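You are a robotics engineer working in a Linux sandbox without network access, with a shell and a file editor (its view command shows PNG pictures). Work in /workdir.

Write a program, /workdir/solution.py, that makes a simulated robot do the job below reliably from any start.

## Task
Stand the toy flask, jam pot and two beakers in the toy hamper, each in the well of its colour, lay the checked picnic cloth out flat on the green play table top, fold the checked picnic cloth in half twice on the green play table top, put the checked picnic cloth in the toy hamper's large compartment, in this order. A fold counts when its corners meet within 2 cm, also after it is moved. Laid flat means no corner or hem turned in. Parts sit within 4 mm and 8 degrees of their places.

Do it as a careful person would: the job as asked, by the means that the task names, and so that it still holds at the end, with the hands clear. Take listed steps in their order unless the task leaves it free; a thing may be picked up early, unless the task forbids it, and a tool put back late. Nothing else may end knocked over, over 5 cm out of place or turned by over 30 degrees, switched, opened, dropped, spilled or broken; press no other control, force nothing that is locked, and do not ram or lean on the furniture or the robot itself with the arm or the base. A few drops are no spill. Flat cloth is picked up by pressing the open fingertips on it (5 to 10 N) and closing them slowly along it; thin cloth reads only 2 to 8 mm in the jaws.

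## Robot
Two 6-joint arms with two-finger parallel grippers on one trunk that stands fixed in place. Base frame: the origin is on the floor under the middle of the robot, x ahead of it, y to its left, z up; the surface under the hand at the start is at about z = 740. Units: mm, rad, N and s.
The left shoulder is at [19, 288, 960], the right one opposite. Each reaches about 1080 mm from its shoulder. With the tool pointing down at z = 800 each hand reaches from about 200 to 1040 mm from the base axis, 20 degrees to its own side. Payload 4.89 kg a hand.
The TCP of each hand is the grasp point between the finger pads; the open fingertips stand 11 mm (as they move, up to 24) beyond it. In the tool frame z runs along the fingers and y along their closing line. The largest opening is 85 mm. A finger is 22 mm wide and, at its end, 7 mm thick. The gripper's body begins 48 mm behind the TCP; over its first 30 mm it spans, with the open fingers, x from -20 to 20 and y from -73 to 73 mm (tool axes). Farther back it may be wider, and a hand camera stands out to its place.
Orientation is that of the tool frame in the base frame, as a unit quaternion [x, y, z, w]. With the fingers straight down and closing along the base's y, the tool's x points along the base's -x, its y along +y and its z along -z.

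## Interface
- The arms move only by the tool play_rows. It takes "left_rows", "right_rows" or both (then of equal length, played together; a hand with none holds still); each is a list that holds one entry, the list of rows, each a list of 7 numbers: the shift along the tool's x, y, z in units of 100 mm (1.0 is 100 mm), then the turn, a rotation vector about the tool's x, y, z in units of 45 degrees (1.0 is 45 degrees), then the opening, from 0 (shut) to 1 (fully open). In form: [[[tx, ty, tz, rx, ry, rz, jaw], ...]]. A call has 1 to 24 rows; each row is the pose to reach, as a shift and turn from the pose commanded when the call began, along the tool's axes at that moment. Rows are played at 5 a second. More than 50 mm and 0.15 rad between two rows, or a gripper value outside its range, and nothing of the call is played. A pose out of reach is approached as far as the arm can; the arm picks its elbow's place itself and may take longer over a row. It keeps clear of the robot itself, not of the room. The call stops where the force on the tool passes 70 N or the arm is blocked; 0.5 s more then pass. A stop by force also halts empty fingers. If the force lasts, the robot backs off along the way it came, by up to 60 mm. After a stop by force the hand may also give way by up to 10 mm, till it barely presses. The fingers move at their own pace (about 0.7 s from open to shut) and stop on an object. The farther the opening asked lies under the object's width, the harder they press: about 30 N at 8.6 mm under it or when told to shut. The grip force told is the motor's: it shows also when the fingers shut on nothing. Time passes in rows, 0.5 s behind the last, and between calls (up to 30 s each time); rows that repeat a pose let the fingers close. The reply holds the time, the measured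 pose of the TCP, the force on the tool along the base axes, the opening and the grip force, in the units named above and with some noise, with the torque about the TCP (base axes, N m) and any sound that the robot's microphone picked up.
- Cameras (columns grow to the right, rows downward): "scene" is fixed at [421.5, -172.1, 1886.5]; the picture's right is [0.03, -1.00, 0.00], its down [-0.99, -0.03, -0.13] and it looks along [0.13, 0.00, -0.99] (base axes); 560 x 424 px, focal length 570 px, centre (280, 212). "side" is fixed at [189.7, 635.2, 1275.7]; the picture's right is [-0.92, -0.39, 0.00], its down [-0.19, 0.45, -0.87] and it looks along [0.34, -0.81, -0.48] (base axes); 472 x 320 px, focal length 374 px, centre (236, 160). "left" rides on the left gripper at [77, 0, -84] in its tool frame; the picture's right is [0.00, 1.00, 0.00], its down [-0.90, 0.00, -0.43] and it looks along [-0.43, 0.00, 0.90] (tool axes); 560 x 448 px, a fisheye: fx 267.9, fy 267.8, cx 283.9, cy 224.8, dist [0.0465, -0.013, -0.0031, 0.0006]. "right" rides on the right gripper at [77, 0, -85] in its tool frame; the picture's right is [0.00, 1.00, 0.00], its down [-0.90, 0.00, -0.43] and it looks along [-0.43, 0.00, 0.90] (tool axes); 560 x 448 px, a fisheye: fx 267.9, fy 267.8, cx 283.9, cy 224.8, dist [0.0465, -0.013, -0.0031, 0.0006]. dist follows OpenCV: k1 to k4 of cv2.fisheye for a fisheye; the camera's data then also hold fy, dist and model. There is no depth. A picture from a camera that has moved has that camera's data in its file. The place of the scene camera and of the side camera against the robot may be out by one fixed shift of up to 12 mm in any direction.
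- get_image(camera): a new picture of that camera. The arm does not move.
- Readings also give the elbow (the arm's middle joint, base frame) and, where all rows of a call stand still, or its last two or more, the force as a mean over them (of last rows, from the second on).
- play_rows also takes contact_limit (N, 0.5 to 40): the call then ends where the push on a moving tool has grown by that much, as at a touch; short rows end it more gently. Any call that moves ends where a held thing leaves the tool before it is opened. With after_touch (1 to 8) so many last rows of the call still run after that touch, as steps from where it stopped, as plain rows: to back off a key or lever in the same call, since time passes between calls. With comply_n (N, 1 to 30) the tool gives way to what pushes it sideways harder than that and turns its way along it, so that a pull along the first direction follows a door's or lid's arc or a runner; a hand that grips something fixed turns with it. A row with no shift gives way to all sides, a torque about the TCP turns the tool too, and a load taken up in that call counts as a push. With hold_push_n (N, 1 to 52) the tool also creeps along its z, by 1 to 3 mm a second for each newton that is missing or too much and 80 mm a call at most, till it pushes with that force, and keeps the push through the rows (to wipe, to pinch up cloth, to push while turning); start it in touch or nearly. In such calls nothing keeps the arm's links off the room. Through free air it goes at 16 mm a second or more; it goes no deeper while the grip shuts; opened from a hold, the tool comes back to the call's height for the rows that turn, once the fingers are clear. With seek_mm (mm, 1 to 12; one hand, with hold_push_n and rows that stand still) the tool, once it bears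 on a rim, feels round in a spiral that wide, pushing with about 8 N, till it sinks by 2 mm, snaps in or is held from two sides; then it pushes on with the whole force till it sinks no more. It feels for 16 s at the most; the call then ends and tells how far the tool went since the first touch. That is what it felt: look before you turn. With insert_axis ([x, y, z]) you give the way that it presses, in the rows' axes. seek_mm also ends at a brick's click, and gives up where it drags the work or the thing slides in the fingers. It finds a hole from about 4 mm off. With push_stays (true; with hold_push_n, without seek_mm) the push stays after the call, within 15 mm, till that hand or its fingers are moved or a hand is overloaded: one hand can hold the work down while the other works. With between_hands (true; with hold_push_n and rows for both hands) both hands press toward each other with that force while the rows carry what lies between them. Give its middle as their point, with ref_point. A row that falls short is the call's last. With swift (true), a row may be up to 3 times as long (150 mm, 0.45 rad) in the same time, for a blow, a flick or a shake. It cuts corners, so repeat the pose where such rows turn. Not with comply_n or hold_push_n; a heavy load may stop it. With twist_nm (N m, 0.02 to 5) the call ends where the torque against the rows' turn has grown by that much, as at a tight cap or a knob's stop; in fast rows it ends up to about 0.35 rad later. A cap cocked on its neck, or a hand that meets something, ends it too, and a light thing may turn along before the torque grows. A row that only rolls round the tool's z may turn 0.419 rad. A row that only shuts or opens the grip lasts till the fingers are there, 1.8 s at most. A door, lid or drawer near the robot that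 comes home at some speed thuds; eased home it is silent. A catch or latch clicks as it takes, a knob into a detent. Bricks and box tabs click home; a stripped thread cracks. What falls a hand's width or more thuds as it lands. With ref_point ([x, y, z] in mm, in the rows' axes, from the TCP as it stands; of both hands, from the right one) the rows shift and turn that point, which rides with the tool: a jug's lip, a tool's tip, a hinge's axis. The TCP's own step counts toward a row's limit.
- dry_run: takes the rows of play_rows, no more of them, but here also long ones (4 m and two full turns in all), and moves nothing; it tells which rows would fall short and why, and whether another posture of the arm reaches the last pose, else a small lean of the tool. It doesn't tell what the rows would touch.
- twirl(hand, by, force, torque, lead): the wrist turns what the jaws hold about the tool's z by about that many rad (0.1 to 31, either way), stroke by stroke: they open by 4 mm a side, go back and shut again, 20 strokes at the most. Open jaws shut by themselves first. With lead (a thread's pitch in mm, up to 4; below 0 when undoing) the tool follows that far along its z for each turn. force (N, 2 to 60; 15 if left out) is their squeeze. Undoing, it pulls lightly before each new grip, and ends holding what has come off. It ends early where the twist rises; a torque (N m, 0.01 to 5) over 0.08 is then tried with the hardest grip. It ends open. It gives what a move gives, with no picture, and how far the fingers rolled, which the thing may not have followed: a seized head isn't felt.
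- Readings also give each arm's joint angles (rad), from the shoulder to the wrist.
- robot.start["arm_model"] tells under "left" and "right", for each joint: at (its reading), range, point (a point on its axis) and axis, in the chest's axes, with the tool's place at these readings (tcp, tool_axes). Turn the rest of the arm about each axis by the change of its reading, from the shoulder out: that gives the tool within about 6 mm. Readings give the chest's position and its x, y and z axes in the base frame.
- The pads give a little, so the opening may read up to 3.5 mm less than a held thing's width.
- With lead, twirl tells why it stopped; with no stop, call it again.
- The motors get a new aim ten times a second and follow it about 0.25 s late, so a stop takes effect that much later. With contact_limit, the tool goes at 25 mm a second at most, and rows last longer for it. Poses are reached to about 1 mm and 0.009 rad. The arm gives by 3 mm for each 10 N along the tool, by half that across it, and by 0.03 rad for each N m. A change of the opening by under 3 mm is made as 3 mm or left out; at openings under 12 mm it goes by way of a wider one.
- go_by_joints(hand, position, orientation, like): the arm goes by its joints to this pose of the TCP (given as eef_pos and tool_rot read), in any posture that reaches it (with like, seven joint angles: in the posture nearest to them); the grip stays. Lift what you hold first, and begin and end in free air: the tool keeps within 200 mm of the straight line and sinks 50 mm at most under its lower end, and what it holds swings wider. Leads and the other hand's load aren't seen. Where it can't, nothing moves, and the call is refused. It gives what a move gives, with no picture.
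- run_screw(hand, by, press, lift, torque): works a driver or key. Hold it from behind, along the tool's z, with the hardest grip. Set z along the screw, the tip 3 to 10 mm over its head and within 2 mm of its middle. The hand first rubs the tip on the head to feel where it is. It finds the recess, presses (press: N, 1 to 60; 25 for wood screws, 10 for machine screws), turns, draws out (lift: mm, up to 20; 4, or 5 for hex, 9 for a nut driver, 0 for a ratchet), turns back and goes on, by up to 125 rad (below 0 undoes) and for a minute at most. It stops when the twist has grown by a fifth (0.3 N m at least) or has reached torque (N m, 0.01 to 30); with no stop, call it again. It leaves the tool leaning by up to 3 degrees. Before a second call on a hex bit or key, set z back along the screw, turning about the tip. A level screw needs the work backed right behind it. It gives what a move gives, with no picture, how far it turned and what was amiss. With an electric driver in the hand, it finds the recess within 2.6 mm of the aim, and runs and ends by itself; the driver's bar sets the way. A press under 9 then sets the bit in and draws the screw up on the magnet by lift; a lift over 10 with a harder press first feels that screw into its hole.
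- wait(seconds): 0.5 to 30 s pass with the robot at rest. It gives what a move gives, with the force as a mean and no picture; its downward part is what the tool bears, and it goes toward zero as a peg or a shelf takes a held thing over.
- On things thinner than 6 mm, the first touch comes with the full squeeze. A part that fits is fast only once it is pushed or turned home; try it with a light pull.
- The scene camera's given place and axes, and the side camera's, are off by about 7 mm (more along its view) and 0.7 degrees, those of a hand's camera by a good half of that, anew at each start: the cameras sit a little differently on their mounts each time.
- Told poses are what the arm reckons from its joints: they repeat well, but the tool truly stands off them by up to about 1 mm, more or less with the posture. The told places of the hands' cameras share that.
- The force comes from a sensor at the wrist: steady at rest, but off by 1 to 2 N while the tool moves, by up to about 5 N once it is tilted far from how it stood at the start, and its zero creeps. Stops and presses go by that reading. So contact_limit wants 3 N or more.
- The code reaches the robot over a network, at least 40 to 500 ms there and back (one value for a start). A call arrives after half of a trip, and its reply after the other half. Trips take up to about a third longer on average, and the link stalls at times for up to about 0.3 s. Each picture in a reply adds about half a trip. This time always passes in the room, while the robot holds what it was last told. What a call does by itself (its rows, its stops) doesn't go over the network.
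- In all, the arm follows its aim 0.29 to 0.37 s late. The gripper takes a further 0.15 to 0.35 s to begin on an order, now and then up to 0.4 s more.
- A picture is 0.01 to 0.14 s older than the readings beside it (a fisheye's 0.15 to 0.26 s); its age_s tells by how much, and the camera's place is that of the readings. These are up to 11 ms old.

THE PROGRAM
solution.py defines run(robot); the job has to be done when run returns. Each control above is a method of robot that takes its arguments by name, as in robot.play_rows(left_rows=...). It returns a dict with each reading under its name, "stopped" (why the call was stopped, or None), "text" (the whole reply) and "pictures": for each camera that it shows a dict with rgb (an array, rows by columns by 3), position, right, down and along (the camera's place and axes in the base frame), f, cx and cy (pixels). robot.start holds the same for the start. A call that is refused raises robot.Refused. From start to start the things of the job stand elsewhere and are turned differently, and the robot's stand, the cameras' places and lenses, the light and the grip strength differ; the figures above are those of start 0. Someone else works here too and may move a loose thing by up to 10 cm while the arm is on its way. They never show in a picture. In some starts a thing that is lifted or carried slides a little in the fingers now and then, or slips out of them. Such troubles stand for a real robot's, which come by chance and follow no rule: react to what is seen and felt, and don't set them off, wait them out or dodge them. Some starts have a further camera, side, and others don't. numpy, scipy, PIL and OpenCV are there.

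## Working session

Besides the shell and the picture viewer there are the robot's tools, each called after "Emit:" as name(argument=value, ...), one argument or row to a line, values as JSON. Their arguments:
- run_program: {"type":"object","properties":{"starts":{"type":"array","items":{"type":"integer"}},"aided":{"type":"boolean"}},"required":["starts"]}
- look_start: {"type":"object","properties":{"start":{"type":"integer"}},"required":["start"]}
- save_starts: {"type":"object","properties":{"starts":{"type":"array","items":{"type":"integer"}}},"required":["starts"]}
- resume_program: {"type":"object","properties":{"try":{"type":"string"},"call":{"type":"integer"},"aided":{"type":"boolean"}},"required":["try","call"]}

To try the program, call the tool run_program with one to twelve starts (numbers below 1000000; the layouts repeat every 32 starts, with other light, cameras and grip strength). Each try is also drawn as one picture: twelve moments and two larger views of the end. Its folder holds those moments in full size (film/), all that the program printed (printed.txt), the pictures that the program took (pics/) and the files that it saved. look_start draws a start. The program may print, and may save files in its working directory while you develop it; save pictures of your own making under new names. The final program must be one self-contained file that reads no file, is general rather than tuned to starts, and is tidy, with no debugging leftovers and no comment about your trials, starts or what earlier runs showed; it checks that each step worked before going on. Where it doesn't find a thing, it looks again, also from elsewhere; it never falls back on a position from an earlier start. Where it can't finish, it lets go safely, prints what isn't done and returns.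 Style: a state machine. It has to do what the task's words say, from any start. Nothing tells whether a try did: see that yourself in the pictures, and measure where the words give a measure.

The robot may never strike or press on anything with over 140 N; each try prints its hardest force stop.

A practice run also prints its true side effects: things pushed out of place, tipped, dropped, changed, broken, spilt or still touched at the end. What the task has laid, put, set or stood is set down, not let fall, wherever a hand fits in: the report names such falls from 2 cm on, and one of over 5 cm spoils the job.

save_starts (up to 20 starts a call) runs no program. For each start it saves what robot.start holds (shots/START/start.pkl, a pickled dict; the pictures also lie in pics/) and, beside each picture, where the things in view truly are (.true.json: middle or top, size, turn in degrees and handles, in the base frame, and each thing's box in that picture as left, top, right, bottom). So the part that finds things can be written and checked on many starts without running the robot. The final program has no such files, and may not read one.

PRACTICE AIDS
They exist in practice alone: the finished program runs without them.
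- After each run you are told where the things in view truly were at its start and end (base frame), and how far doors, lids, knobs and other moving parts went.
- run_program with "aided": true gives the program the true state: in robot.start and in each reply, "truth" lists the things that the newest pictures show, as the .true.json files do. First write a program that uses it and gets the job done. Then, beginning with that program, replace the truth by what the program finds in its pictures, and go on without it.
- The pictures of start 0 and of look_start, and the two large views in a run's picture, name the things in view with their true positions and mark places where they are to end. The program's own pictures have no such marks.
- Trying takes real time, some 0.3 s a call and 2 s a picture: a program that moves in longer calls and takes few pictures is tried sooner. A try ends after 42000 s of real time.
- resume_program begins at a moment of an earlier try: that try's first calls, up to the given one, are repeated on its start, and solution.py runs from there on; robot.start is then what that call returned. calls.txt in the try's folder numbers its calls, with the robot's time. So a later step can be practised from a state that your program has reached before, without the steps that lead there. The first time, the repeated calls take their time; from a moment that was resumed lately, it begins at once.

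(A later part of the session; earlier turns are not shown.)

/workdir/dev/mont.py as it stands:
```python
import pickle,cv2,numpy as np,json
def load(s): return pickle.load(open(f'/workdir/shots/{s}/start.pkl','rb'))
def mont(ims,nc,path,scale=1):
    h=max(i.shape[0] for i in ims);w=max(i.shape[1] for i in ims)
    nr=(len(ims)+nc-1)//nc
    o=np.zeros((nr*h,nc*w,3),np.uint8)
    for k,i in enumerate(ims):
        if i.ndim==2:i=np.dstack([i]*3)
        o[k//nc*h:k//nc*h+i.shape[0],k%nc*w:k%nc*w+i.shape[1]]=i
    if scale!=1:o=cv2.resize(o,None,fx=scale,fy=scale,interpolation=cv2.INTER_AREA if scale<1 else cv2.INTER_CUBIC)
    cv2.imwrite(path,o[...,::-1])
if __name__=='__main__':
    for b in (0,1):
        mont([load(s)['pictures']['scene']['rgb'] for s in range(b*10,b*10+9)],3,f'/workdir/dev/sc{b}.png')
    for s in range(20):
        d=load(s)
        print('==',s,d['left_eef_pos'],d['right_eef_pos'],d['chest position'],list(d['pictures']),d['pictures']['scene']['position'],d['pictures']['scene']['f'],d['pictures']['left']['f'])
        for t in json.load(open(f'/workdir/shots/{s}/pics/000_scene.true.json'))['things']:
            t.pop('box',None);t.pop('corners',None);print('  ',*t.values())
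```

View /workdir/dev/sc0.png

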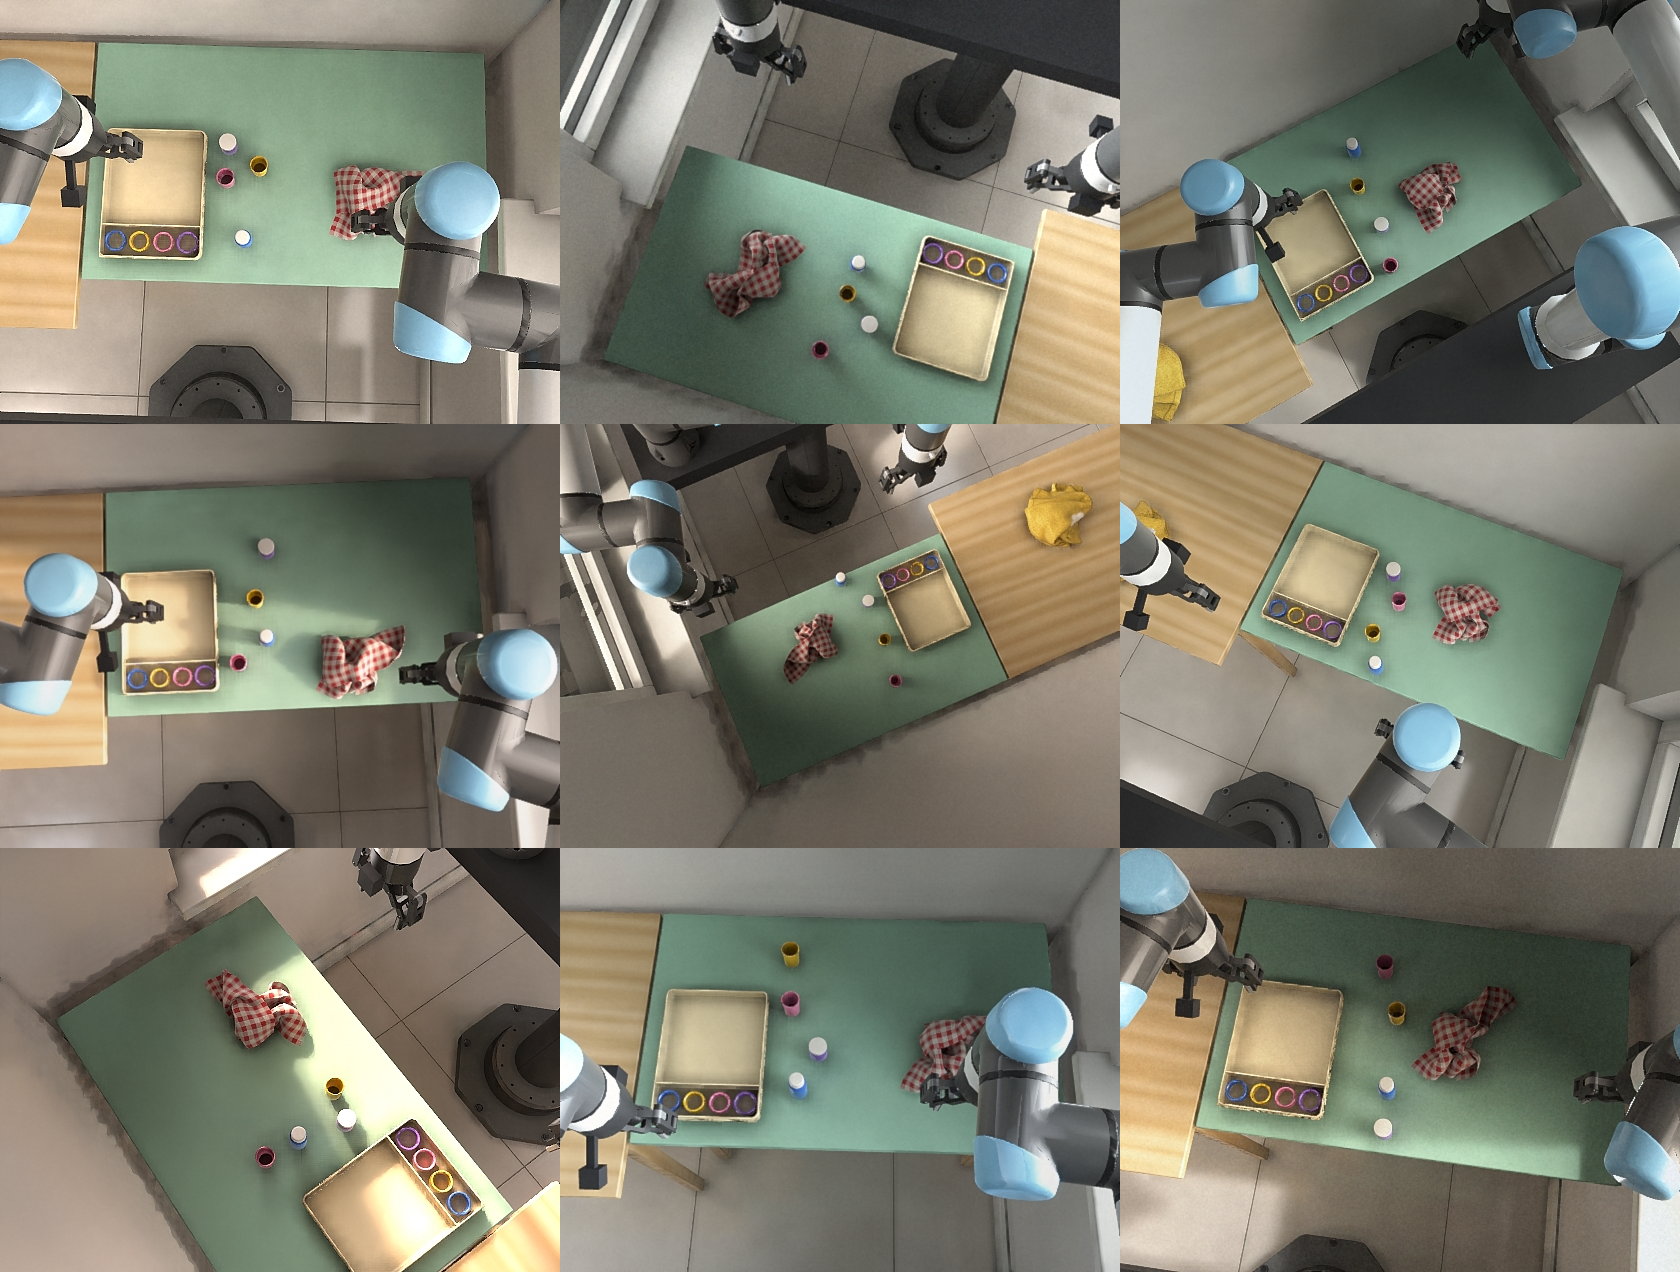

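```bash
cd /workdir; cat > dev/geo.py <<'E'
import numpy as np, cv2, json
def project(p, P):
    P=np.asarray(P,float); d=P-np.asarray(p['position'])
    x=d@np.asarray(p['right']);y=d@np.asarray(p['down']);z=d@np.asarray(p['along'])
    if p.get('model')=='fisheye':
        r=np.hypot(x,y);t=np.arctan2(r,z);k=p['dist']
        td=t*(1+k[0]*t**2+k[1]*t**4+k[2]*t**6+k[3]*t**8)
        s=td/np.maximum(r,1e-9)
        return np.stack([p['cx']+p['f']*x*s,p['cy']+p['fy']*y*s],-1)
    return np.stack([p['cx']+p['f']*x/z,p['cy']+p['f']*y/z],-1)
def ortho(p,c,half,z,res=1.0):
    n=int(2*half/res)
    a=(np.arange(n)-n/2+.5)*res
    X=c[0]-a[:,None]+0*a[None];Y=c[1]-a[None]+0*a[:,None]
    uv=project(p,np.stack([X,Y,X*0+z],-1)).astype(np.float32)
    return cv2.remap(p['rgb'],uv[...,0],uv[...,1],cv2.INTER_CUBIC)
def truth(s,cam='scene'):
    return json.load(open(f'/workdir/shots/{s}/pics/000_{cam}.true.json'))['things']
def loadpic(path):
    p=json.load(open(path[:-4]+'.json'));p['rgb']=cv2.imread(path)[...,::-1].copy()
    for k in ('position','right','down','along'):p[k]=np.array(p[k])
    return p
E
cd dev; python3 -c "
from geo import *;from mont import *
ims=[]
for s in range(20):
    p=load(s)['pictures']['right'];t=[t for t in truth(s) if 'cloth' in t['name']][0]
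    uv=project(p,t['centre']).astype(int)
    im=cv2.resize(cv2.copyMakeBorder(p['rgb'],100,100,100,100,0)[uv[1]+10:uv[1]+190,uv[0]+10:uv[0]+190],None,fx=2,fy=2,interpolation=cv2.INTER_CUBIC)
    for i,c in enumerate(t['own_corners']):
        q=((project(p,c)-uv+90)*2).astype(int);cv2.circle(im,tuple(map(int,q)),3,(0,0,255),1);cv2.putText(im,str(i),tuple(map(int,q+4)),0,.4,(255,255,0))
    ims.append(im)
mont(ims,5,'cl.png')
"
```

```text
(no output)
```

View /workdir/dev/cl.png

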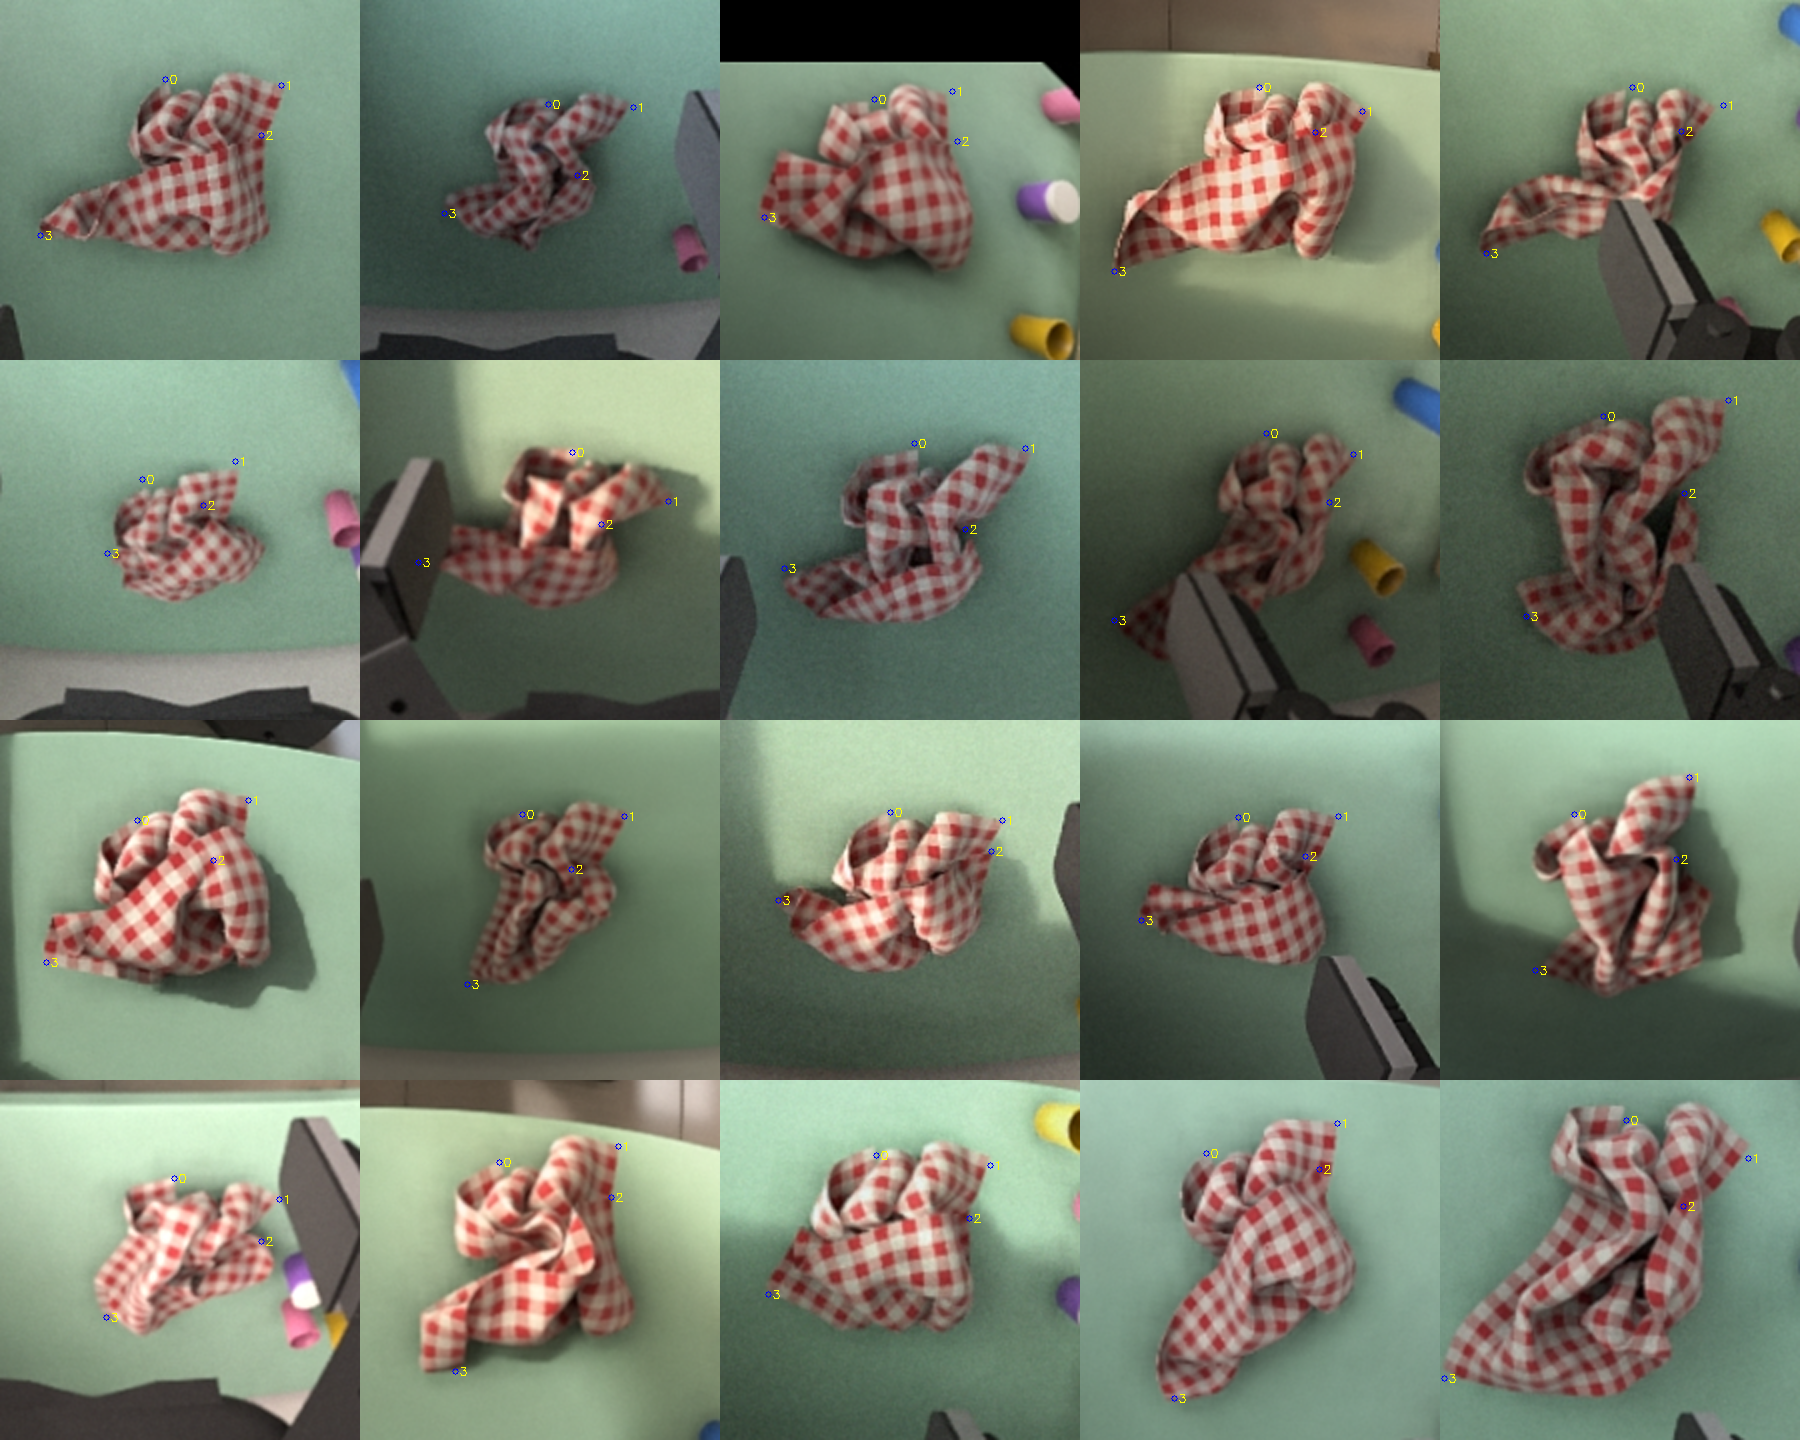

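```bash
cd /workdir/dev; cat > lib0.py <<'E'
import time, pickle
import numpy as np, cv2
from scipy.spatial.transform import Rotation as Rot, Slerp

HANDS=('left','right')
DOWN=np.array([[-1.,0,0],[0,1,0],[0,0,-1]])
def Rz(a): return Rot.from_rotvec([0,0,a]).as_matrix()
def Rv(v): return Rot.from_rotvec(v).as_matrix()
def down(yaw=0.): return Rz(yaw)@DOWN
class Rig:
    def __init__(s,robot):
        s.r=robot; s.last=dict(robot.start); s.jaw={h:min(1,max(0,robot.start[h+'_width']/85)) if robot.start[h+'_grasp_force']<5 else 0. for h in HANDS}; s.n=0; s.log=[]
    def take(s,rep):
        s.last.update(rep); s.n+=1; return rep
    def pos(s,h): return np.array(s.last[h+'_eef_pos'],float)
    def rot(s,h): return Rot.from_quat(s.last[h+'_tool_rot']).as_matrix()
    def force(s,h): return np.array(s.last[h+'_contact_force'],float)
    def width(s,h): return s.last[h+'_width']
    def play(s,tracks,**kw):
        n=max(len(t) for t in tracks.values())
        for a in range(0,n,24):
            args={}
            for h,t in tracks.items():
                t=list(t)+[t[-1]]*(n-len(t))
                p0,R0=s.pos(h),s.rot(h); rows=[]
                for p,R,j in t[a:a+24]:
                    rows.append([*(R0.T@(p-p0)/100),*(Rot.from_matrix(R0.T@R).as_rotvec()/(np.pi/4)),j])
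                    s.jaw[h]=j
                args[h+'_rows']=[[[float(v) for v in r] for r in rows]]
            rep=s.take(s.r.play_rows(**args,**kw))
            if rep['stopped']:
                print('  stopped:',rep['stopped']); break
        return rep
    def move(s,goals,step=40,turn=.13,hold=0,**kw):
        n=1;g={}
        for h,(p,R,j) in goals.items():
            p=s.pos(h) if p is None else np.array(p,float); R=s.rot(h) if R is None else R; j=s.jaw[h] if j is None else j/85
            w=Rot.from_matrix(s.rot(h).T@R).as_rotvec()
            n=max(n,int(np.ceil(np.linalg.norm(p-s.pos(h))/step)),int(np.ceil(np.linalg.norm(w)/turn)));g[h]=(p,w,j)
        tr={h:[(s.pos(h)+(p-s.pos(h))*min(1,k/n),s.rot(h)@Rv(w*min(1,k/n)),j) for k in range(1,n+1+hold)] for h,(p,w,j) in g.items()}
        return s.play(tr,**kw)
    def go(s,h,p=None,R=None,j=None,**kw): return s.move({h:(p,R,j)},**kw)
    def look(s,cam,tag=''):
        rep=s.take(s.r.get_image(camera=cam)); 
        t=[t for t in rep.get('truth',[]) if 'checked' in t['name'] and 'own_corners' in t]
        if t: s.cloth=t[0]; print('call',s.n,cam,tag,t[0]['own_corners'],{k:v for k,v in t[0].items() if k not in('name','own_corners','corners','box','centre')})
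        return rep['pictures'][cam]
    def show(s,h,tag=''): print('call',s.n,tag,h,'t',s.last['time_s'],s.pos(h),s.force(h),'w',s.width(h),s.last[h+'_grasp_force'])
E
cat > e1.py <<'E'
def run(robot):
    g=Rig(robot); t0=time.time()
    print(robot.start['truth'])
    g.look('right'); c=np.array(g.cloth['own_corners'])
    h='right'
    rep=g.move({'left':([500,300,1050],None,None),'right':([c[1][0]+40,c[1][1]-40,900],down(0),50)})
    print(rep['text'],list(rep),list(rep['pictures']),time.time()-t0)
    g.look(h)
    p=c[1]+[6,-12,0]
    g.go(h,[p[0],p[1],790],down(0),36); g.look(h)
    rep=g.go(h,[p[0],p[1],745],None,None,step=5,contact_limit=5); print(rep['text']); g.look(h)
    P,R=g.pos(h),g.rot(h)
    rep=g.play({h:[(P,R,j/85) for j in [36,36,30,24,18,12,0,0,0]]},hold_push_n=7); print(rep['text']); g.look(h)
    print(time.time()-t0)
    g.go(h,[p[0],p[1],850],step=20);g.show(h);g.look(h);g.look('side')
    g.go(h,[600,-280,1000],step=20);g.show(h);g.look('side')
    g.go(h,[600,-280,1220],step=20,hold=5);g.show(h);g.look('side');g.look(h)
    print(time.time()-t0)
    g.go('left',[600,50,1050],Rv([-1.0,0,0])@down(-np.pi/2),85);g.show('left');g.look('left')
    for a in (-1,-2,1):
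        g.go(h,None,down(a),hold=4);g.look('left')
    print(time.time()-t0)
E
cat lib0.py e1.py > ../solution.py
```

```text
(no output)
```

Emit:
run_program(
  starts=[0],
  aided=true,
)

```text
start 0: the program ran to its end; ended at 39 s after 26 calls; force stops 0; side effects: picnic cloth is still touched; picture: runs/002_start0/film.png
truly, at the start (base frame, mm): toy flask middle [512.0, -102.0, 781.0], turned -81.0 degrees; toy beaker middle [659.0, -127.0, 765.0], turned -69.0 degrees; toy beaker middle [632.0, -62.0, 765.0], turned 62.0 degrees; toy jam pot middle [704.0, -64.0, 764.0], turned 19.0 degrees; checked picnic cloth middle [604.0, -351.0, 759.0], its own corners [[525.0, -363.0, 743.0], [530.0, -272.0, 741.0], [571.0, -286.0, 742.0], [663.0, -477.0, 743.0]], 23% lying open; green play table top top [675.0, -185.0, 740.0], turned 90.0 degrees; toy hamper's large compartment top [631.0, 83.0, 744.0], turned 90.0 degrees; toy hamper middle [600.0, 83.0, 755.0], turned -90.0 degrees
truly, at the end (base frame, mm): toy flask middle [512.0, -102.0, 781.0], turned -81.0 degrees; toy beaker middle [659.0, -127.0, 765.0], turned -69.0 degrees; toy beaker middle [632.0, -62.0, 765.0], turned 62.0 degrees; toy jam pot middle [704.0, -64.0, 764.0], turned 19.0 degrees; checked picnic cloth middle [608.0, -265.0, 1009.0], its own corners [[606.0, -333.0, 939.0], [598.0, -283.0, 1196.0], [542.0, -296.0, 968.0], [672.0, -260.0, 822.0]], 15% lying open; green play table top top [675.0, -185.0, 740.0], turned 90.0 degrees; toy hamper's large compartment top [631.0, 83.0, 744.0], turned 90.0 degrees; toy hamper middle [600.0, 83.0, 755.0], turned -90.0 degrees
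8, -0.01]
left_width: 85.1
left_grasp_force: 0.1
left_joint angles: [-0.033, -0.108, 0.0, 1.913, 1.805, 1.571, -0.033]
left_elbow: [15.1, 411.9, 1383.2]
right_eef_pos: [536.5, -284.4, 765.2]
right_tool_rot: [0.001, 1.0, -0.001, 0.002]
right_contact_force: [-1.3, 0.7, 9.1]
right_mean force: [0.19, -0.92, 6.93]
right_moment: [-0.16, 0.0, -0.02]
right_width: 1.9
right_grasp_force: 30.1
right_joint angles: [0.005, 0.435, 0.0, 2.178, 2.618, 1.573, 0.007]
right_elbow: [238.9, -411.9, 1344.9]
right joints allow a turn about the tool's z of: [2.967, -2.967]
chest position: [-0.3, 0.2, 960.1]
chest axes: [[1.0, 0.0, 0.0002], [0.0, 1.0, -0.0001], [-0.0002, 0.0001, 1.0]]
call 9 right  [[525.0, -362.0, 742.0], [534.0, -284.0, 741.0], [572.0, -282.0, 754.0], [664.0, -476.0, 746.0]] {'top_z': 798.0, 'lies_open': 0.23}
108.55659127235413
call 10  right t 12.9 [ 535.5 -284.3  846.9] [ 0.4  0.6 -0.8] w 1.9 30.1
call 11 right  [[525.0, -363.0, 741.0], [533.0, -284.0, 822.0], [590.0, -279.0, 806.0], [665.0, -476.0, 743.0]] {'top_z': 836.0, 'lies_open': 0.24}
call 12 side  [[525.0, -363.0, 741.0], [533.0, -284.0, 822.0], [590.0, -279.0, 806.0], [665.0, -476.0, 743.0]] {'top_z': 836.0, 'lies_open': 0.24}
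call 13  right t 15.9 [ 600.1 -279.5 1000.2] [-0.5  0.1  0.1] w 1.9 29.8
call 14 side  [[497.0, -297.0, 742.0], [597.0, -279.0, 976.0], [670.0, -422.0, 803.0], [664.0, -453.0, 748.0]] {'top_z': 989.0, 'lies_open': 0.21}
call 15  right t 20.1 [ 599.9 -280.2 1219.8] [ 0.2  0.2 -0.5] w 1.9 30.1
call 16 side  [[559.0, -312.0, 938.0], [597.0, -280.0, 1195.0], [560.0, -241.0, 966.0], [649.0, -332.0, 821.0]] {'top_z': 1209.0, 'lies_open': 0.14}
call 17 right  [[562.0, -313.0, 938.0], [597.0, -280.0, 1195.0], [561.0, -238.0, 966.0], [648.0, -331.0, 820.0]] {'top_z': 1209.0, 'lies_open': 0.14}
219.08880996704102
call 18  left t 24.4 [ 600.4   50.1 1050.9] [-1.3  0.3  1.8] w 85.1 0.0
call 19 left  [[557.0, -308.0, 938.0], [597.0, -280.0, 1195.0], [565.0, -230.0, 966.0], [646.0, -334.0, 821.0]] {'top_z': 1209.0, 'lies_open': 0.15}
call 21 left  [[554.0, -261.0, 939.0], [599.0, -279.0, 1196.0], [627.0, -224.0, 964.0], [574.0, -340.0, 820.0]] {'top_z': 1209.0, 'lies_open': 0.14}
call 23 left  [[590.0, -240.0, 938.0], [600.0, -280.0, 1196.0], [665.0, -306.0, 958.0], [546.0, -275.0, 817.0]] {'top_z': 1207.0, 'lies_open': 0.14}
call 26 left  [[605.0, -333.0, 939.0], [598.0, -283.0, 1196.0], [541.0, -293.0, 968.0], [672.0, -262.0, 822.0]] {'top_z': 1209.0, 'lies_open': 0.15}
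434.7519564628601
```

```bash
cd /workdir; ls runs/002_start0 runs/002_start0/pics runs/002_start0/film; cat runs/002_start0/calls.txt | cut -c1-200; grep -v '^left_\|^chest' runs/002_start0/printed.txt | cut -c1-900 | head -70
```

```text
runs/002_start0:
calls.txt
film
film.png
pics
printed.txt
solution.py

runs/002_start0/film:
00_0s.png
01_6s.png
02_6s.png
03_13s.png
04_13s.png
05_20s.png
06_20s.png
07_28s.png
08_28s.png
09_37s.png
10_37s.png
11_39s.png

runs/002_start0/pics:
000_left.json
000_left.png
000_right.json
000_right.png
000_scene.json
000_scene.png
000_side.json
000_side.png
001_right.json
001_right.png
003_right.json
003_right.png
005_right.json
005_right.png
008_right.json
008_right.png
010_right.json
010_right.png
013_right.json
013_right.png
014_side.json
014_side.png
016_side.json
016_side.png
019_side.json
019_side.png
020_right.json
020_right.png
022_left.json
022_left.png
025_left.json
025_left.png
027_left.json
027_left.png
031_left.json
031_left.png
1 0.1 s get_image
2 2.2 s play_rows
3 2.4 s get_image
4 3.9 s play_rows
5 4.0 s get_image
6 6.2 s play_rows
7 6.4 s get_image
8 10.9 s play_rows
9 11.0 s get_image
10 12.9 s play_rows
11 13.0 s get_image
12 13.3 s get_image
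13 15.9 s play_rows
14 16.1 s get_image
15 20.1 s play_rows
16 20.3 s get_image
17 20.5 s get_image
18 24.4 s play_rows
19 24.5 s get_image
20 27.8 s play_rows
21 27.9 s get_image
22 31.2 s play_rows
23 31.3 s get_image
24 37.0 s play_rows
25 38.6 s play_rows
26 38.7 s get_image
[{'name': 'toy flask', 'centre': [512.0, -102.0, 781.0], 'size': [32.0, 32.0, 82.0], 'yaw': -81.0, 'tilt': 0, 'foot_top_z': [740.0, 822.0]}, {'name': 'toy beaker', 'centre': [659.0, -127.0, 765.0], 'size': [35.0, 34.0, 50.0], 'yaw': -69.0, 'tilt': 0, 'foot_top_z': [740.0, 790.0]}, {'name': 'toy beaker', 'centre': [632.0, -62.0, 765.0], 'size': [35.0, 34.0, 50.0], 'yaw': 62.0, 'tilt': 0, 'foot_top_z': [740.0, 790.0]}, {'name': 'toy jam pot', 'centre': [704.0, -64.0, 764.0], 'size': [34.0, 34.0, 48.0], 'yaw': 19.0, 'tilt': 0, 'foot_top_z': [740.0, 788.0]}, {'name': 'checked picnic cloth', 'centre': [604.0, -351.0, 759.0], 'corners': [[539.0, -383.0, 755.0], [663.0, -477.0, 743.0], [655.0, -279.0, 751.0], [530.0, -272.0, 741.0]], 'top_z': 799.0, 'own_corners': [[525.0, -363.0, 743.0], [530.0, -272.0, 741.0], [571.0, -286.0, 742.0], [663.0, -477.0, 743.0]], 'lies_open': 0.23}, {'name': 'gree
call 1 right  [[525.0, -363.0, 743.0], [530.0, -272.0, 741.0], [571.0, -286.0, 742.0], [663.0, -477.0, 743.0]] {'top_z': 799.0, 'lies_open': 0.23}
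time_s: 2.2
right_eef_pos: [570.5, -312.1, 899.5]
right_tool_rot: [0.0, 1.0, 0.0, -0.001]
right_contact_force: [-0.4, 0.4, -0.2]
right_moment: [-0.03, -0.07, -0.02]
right_width: 50.3
right_grasp_force: 0.0
right_joint angles: [-0.052, 0.213, 0.0, 1.997, 2.206, 1.571, -0.052]
right_elbow: [150.1, -418.0, 1375.0]
left joints allow a turn about the tool's z of: [2.967, -2.967]
right joints allow a turn about the tool's z of: [2.967, -2.967]
call 3 right  [[525.0, -363.0, 743.0], [530.0, -272.0, 741.0], [571.0, -286.0, 742.0], [663.0, -477.0, 743.0]] {'top_z': 799.0, 'lies_open': 0.23}
call 5 right  [[525.0, -363.0, 743.0], [530.0, -272.0, 741.0], [571.0, -286.0, 742.0], [663.0, -477.0, 743.0]] {'top_z': 799.0, 'lies_open': 0.23}
  stopped: stopped in row 8 (right hand): the force on the tool changed by as much as was asked; the commanded pose now lies on the row's line, as far along as the tool got
time_s: 6.2
right_eef_pos: [536.3, -284.2, 763.8]
right_tool_rot: [0.0, 1.0, -0.001, -0.001]
right_contact_force: [0.9, 0.2, 1.8]
right_moment: [-0.06, 0.1, -0.01]
right_width: 36.3
right_grasp_force: 0.0
right_joint angles: [0.005, 0.438, 0.0, 2.176, 2.615, 1.573, 0.005]
right_elbow: [240.1, -412.1, 1345.1]
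right joints allow a turn about the tool's z of: [2.967, -2.967]
stopped in row 8 (right hand): the force on the tool changed by as much as was asked; the commanded pose now lies on the row's line, as far along as the tool got
call 7 right  [[525.0, -363.0, 743.0], [529.0, -272.0, 741.0], [571.0, -286.0, 742.0], [663.0, -477.0, 744.0]] {'top_z': 798.0, 'lies_open': 0.23}
time_s: 10.9
right_eef_pos: [536.5, -284.4, 765.2]
right_tool_rot: [0.001, 1.0, -0.001, 0.002]
right_contact_force: [-1.3, 0.7, 9.1]
right_mean force: [0.19, -0.92, 6.93]
right_moment: [-0.16, 0.0, -0.02]
right_width: 1.9
right_grasp_force: 30.1
right_joint angles: [0.005, 0.435, 0.0, 2.178, 2.618, 1.573, 0.007]
right_elbow: [238.9, -411.9, 1344.9]
right joints allow a turn about the tool's z of: [2.967, -2.967]
call 9 right  [[525.0, -362.0, 742.0], [534.0, -284.0, 741.0], [572.0, -282.0, 754.0], [664.0, -476.0, 746.0]] {'top_z': 798.0, 'lies_open': 0.23}
108.55659127235413
call 10  right t 12.9 [ 535.5 -284.3  846.9] [ 0.4  0.6 -0.8] w 1.9 30.1
call 11 right  [[525.0, -363.0, 741.0], [533.0, -284.0, 822.0], [590.0, -279.0, 806.0], [665.0, -476.0, 743.0]] {'top_z': 836.0, 'lies_open': 0.24}
call 12 side  [[525.0, -363.0, 741.0], [533.0, -284.0, 822.0], [590.0, -279.0, 806.0], [665.0, -476.0, 743.0]] {'top_z': 836.0, 'lies_open': 0.24}
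call 13  right t 15.9 [ 600.1 -279.5 1000.2] [-0.5  0.1  0.1] w 1.9 29.8
call 14 side  [[497.0, -297.0, 742.0], [597.0, -279.0, 976.0], [670.0, -422.0, 803.0], [664.0, -453.0, 748.0]] {'top_z': 989.0, 'lies_open': 0.21}
call 15  right t 20.1 [ 599.9 -280.2 1219.8] [ 0.2  0.2 -0.5] w 1.9 30.1
call 16 side  [[559.0, -312.0, 938.0], [597.0, -280.0, 1195.0], [560.0, -241.0, 966.0], [649.0, -332.0, 821.0]] {'top_z': 1209.0, 'lies_open': 0.14}
call 17 right  [[562.0, -313.0, 938.0], [597.0, -280.0, 1195.0], [561.0, -238.0, 966.0], [648.0, -331.0, 820.0]] {'top_z': 1209.0, 'lies_open': 0.14}
219.08880996704102
call 18  left t 24.4 [ 600.4   50.1 1050.9] [-1.3  0.3  1.8] w 85.1 0.0
call 19 left  [[557.0, -308.0, 938.0], [597.0, -280.0, 1195.0], [565.0, -230.0, 966.0], [646.0, -334.0, 821.0]] {'top_z': 1209.0, 'lies_open': 0.15}
call 21 left  [[554.0, -261.0, 939.0], [599.0, -279.0, 1196.0], [627.0, -224.0, 964.0], [574.0, -340.0, 820.0]] {'top_z': 1209.0, 'lies_open': 0.14}
call 23 left  [[590.0, -240.0, 938.0], [600.0, -280.0, 1196.0], [665.0, -306.0, 958.0], [546.0, -275.0, 817.0]] {'top_z': 1207.0, 'lies_open': 0.14}
call 26 left  [[605.0, -333.0, 939.0], [598.0, -283.0, 1196.0], [541.0, -293.0, 968.0], [672.0, -262.0, 822.0]] {'top_z': 1209.0, 'lies_open': 0.15}
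434.7519564628601
```

View /workdir/runs/002_start0/film.png

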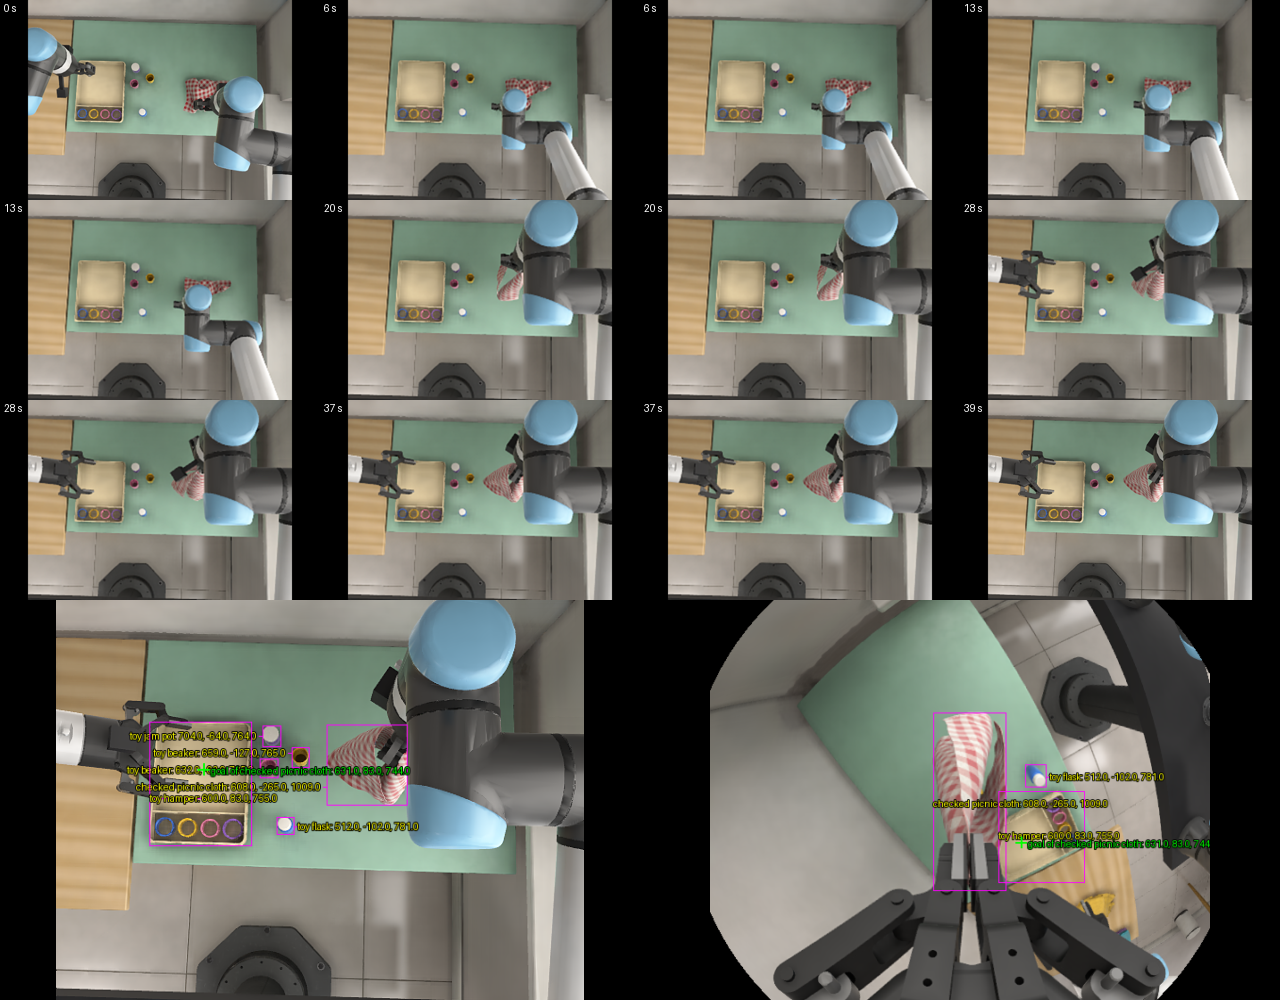

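```bash
cd /workdir/dev; cat > mp.py <<'E'
import sys,glob,cv2
from mont import mont
run=glob.glob(f'/workdir/runs/{sys.argv[1]}*')[0]; nc=int(sys.argv[2]); sc=float(sys.argv[3])
fs=[]
for a in sys.argv[4:]:
    fs+=sorted(glob.glob(f'{run}/pics/{a}*.png'))
ims=[]
for f in fs:
    im=cv2.imread(f)[...,::-1].copy();cv2.putText(im,f.split('/')[-1][:-4],(5,22),0,.7,(255,255,0),2);ims.append(im)
mont(ims,nc,'/workdir/dev/m.png',sc)
E
python3 mp.py 002 3 1 003 005 008 010 013 019 022 025 027
```

```text
(no output)
```

View /workdir/dev/m.png

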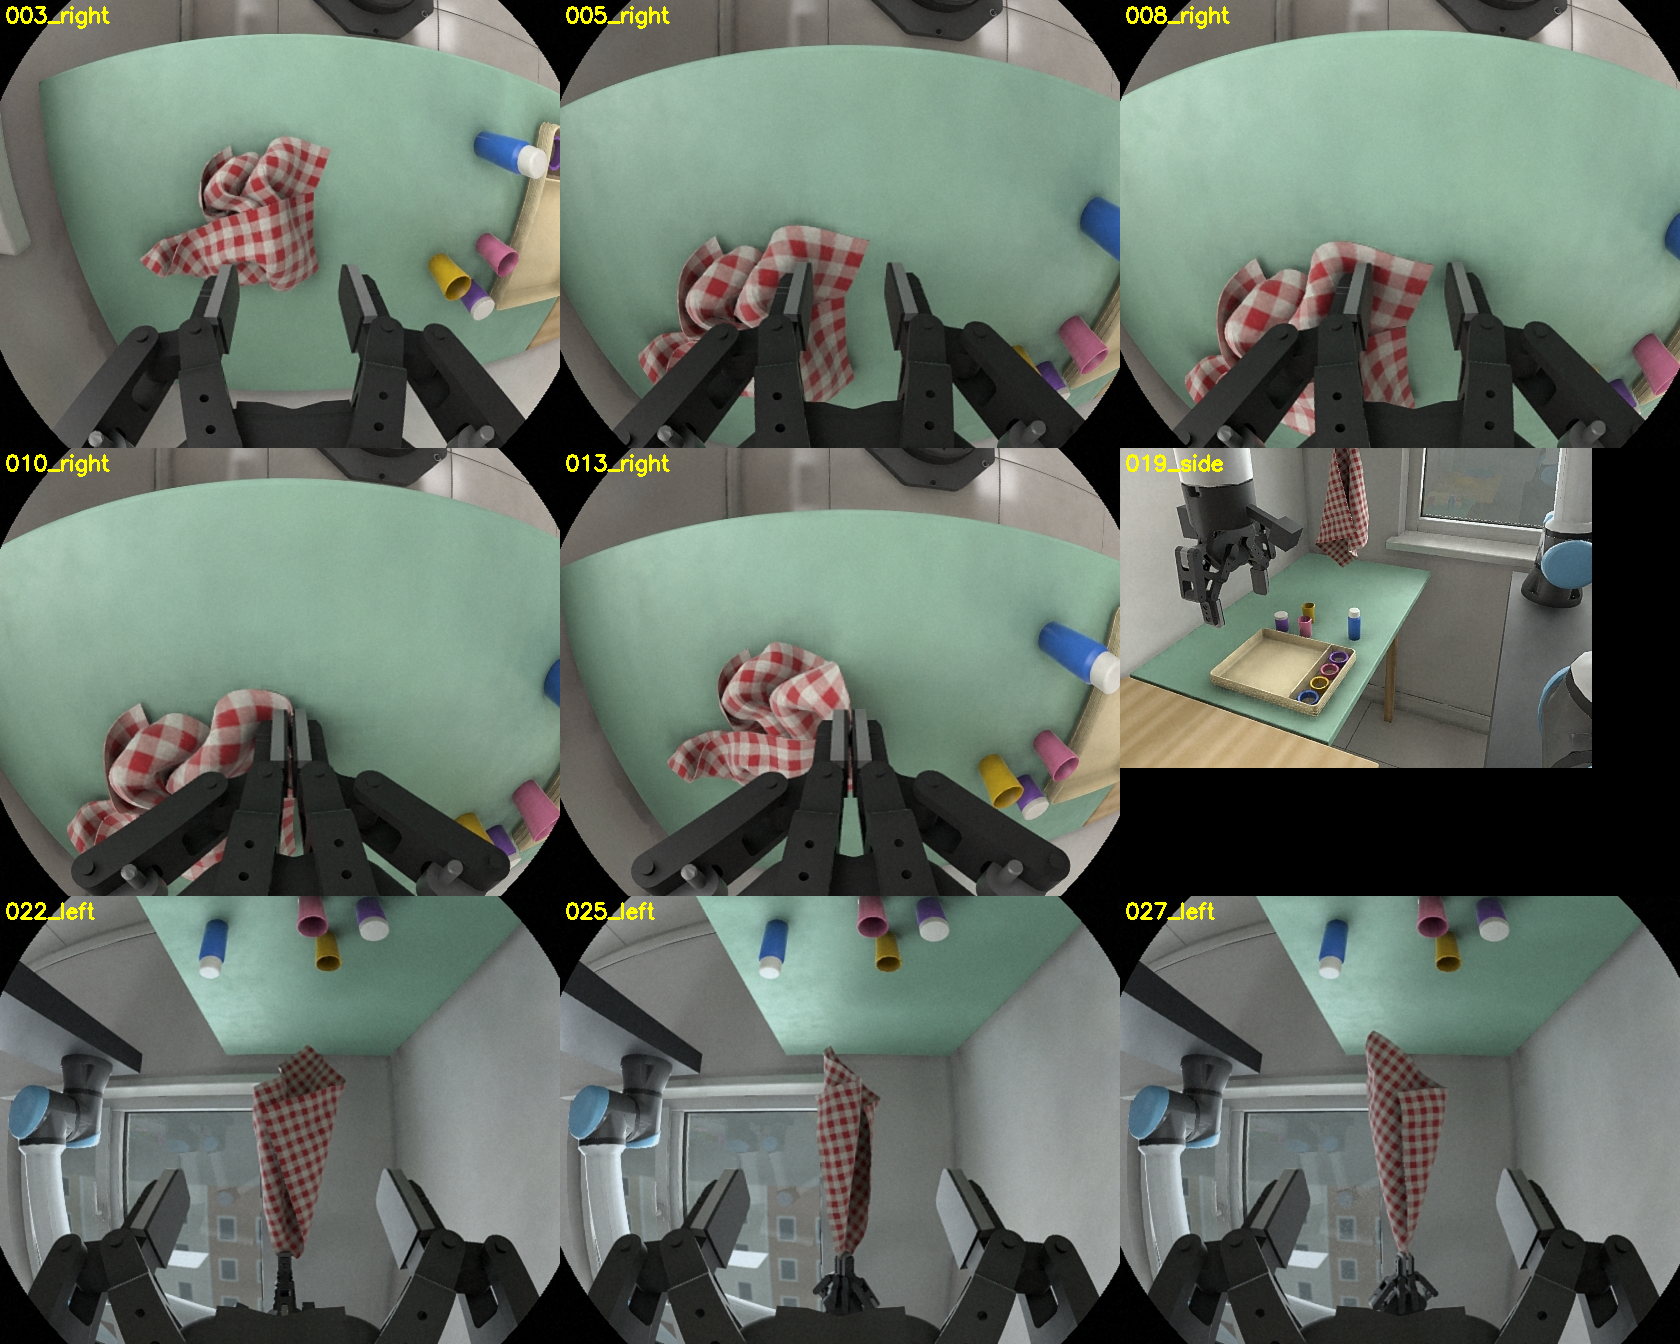

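```bash
cd /workdir/dev; which gcc cc g++ clang tcc
cat > e2.py <<'E'
def pinch(g,h,p,yaw,w=36):
    g.go(h,[p[0],p[1],830],down(yaw),w)
    g.go(h,[p[0],p[1],775],down(yaw),w)
    g.go(h,[p[0],p[1],750],None,None,step=5,contact_limit=5)
    P,R=g.pos(h),g.rot(h)
    g.play({h:[(P,R,j/85) for j in [w,w*.7,w*.4,0,0]]},hold_push_n=7); g.show(h,'pinched')
def run(robot):
    g=Rig(robot); t0=time.time(); h='right'
    v=int(robot.start['right_eef_pos'][0])%2
    g.look('right'); c=np.array(g.cloth['own_corners'])
    t=time.time();robot.wait(seconds=3);print('wait3',time.time()-t)
    d=np.array(g.cloth['centre'])-c[1];d[2]=0;d/=np.linalg.norm(d)
    a=np.arctan2(d[1],d[0])
    yaw=a+np.pi/2 if v==0 else a
    print('variant',v,a)
    pinch(g,h,c[1]+d*(14 if v==0 else 22),yaw); print(time.time()-t0)
    S=np.array([790,-450,1165.]);E=np.array([470,-200,785.]);b=np.arctan2(*(S-E)[1::-1])
    for k,dy in enumerate((0,-np.pi if v==0 else np.pi/2)):
        R=down(yaw+b-a+dy)
        if k==0: g.go(h,g.pos(h)+[30,-30,250])
        g.go(h,S,R,hold=3,turn=.145);g.look('side')
        g.go(h,E,R,step=30);g.look('scene');g.look(h);g.look('side');print(time.time()-t0)
    g.go(h,None,None,40,hold=2)
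    g.go(h,g.pos(h)+[0,0,60]);g.go(h,[620,-320,1000],down(0),85);g.look(h)
E
cat lib0.py e2.py > ../solution.py
```

```text
which: no gcc in (/usr/local/sbin:/usr/local/bin:/usr/sbin:/usr/bin:/sbin:/bin)
which: no cc in (/usr/local/sbin:/usr/local/bin:/usr/sbin:/usr/bin:/sbin:/bin)
which: no g++ in (/usr/local/sbin:/usr/local/bin:/usr/sbin:/usr/bin:/sbin:/bin)
which: no clang in (/usr/local/sbin:/usr/local/bin:/usr/sbin:/usr/bin:/sbin:/bin)
which: no tcc in (/usr/local/sbin:/usr/local/bin:/usr/sbin:/usr/bin:/sbin:/bin)
```

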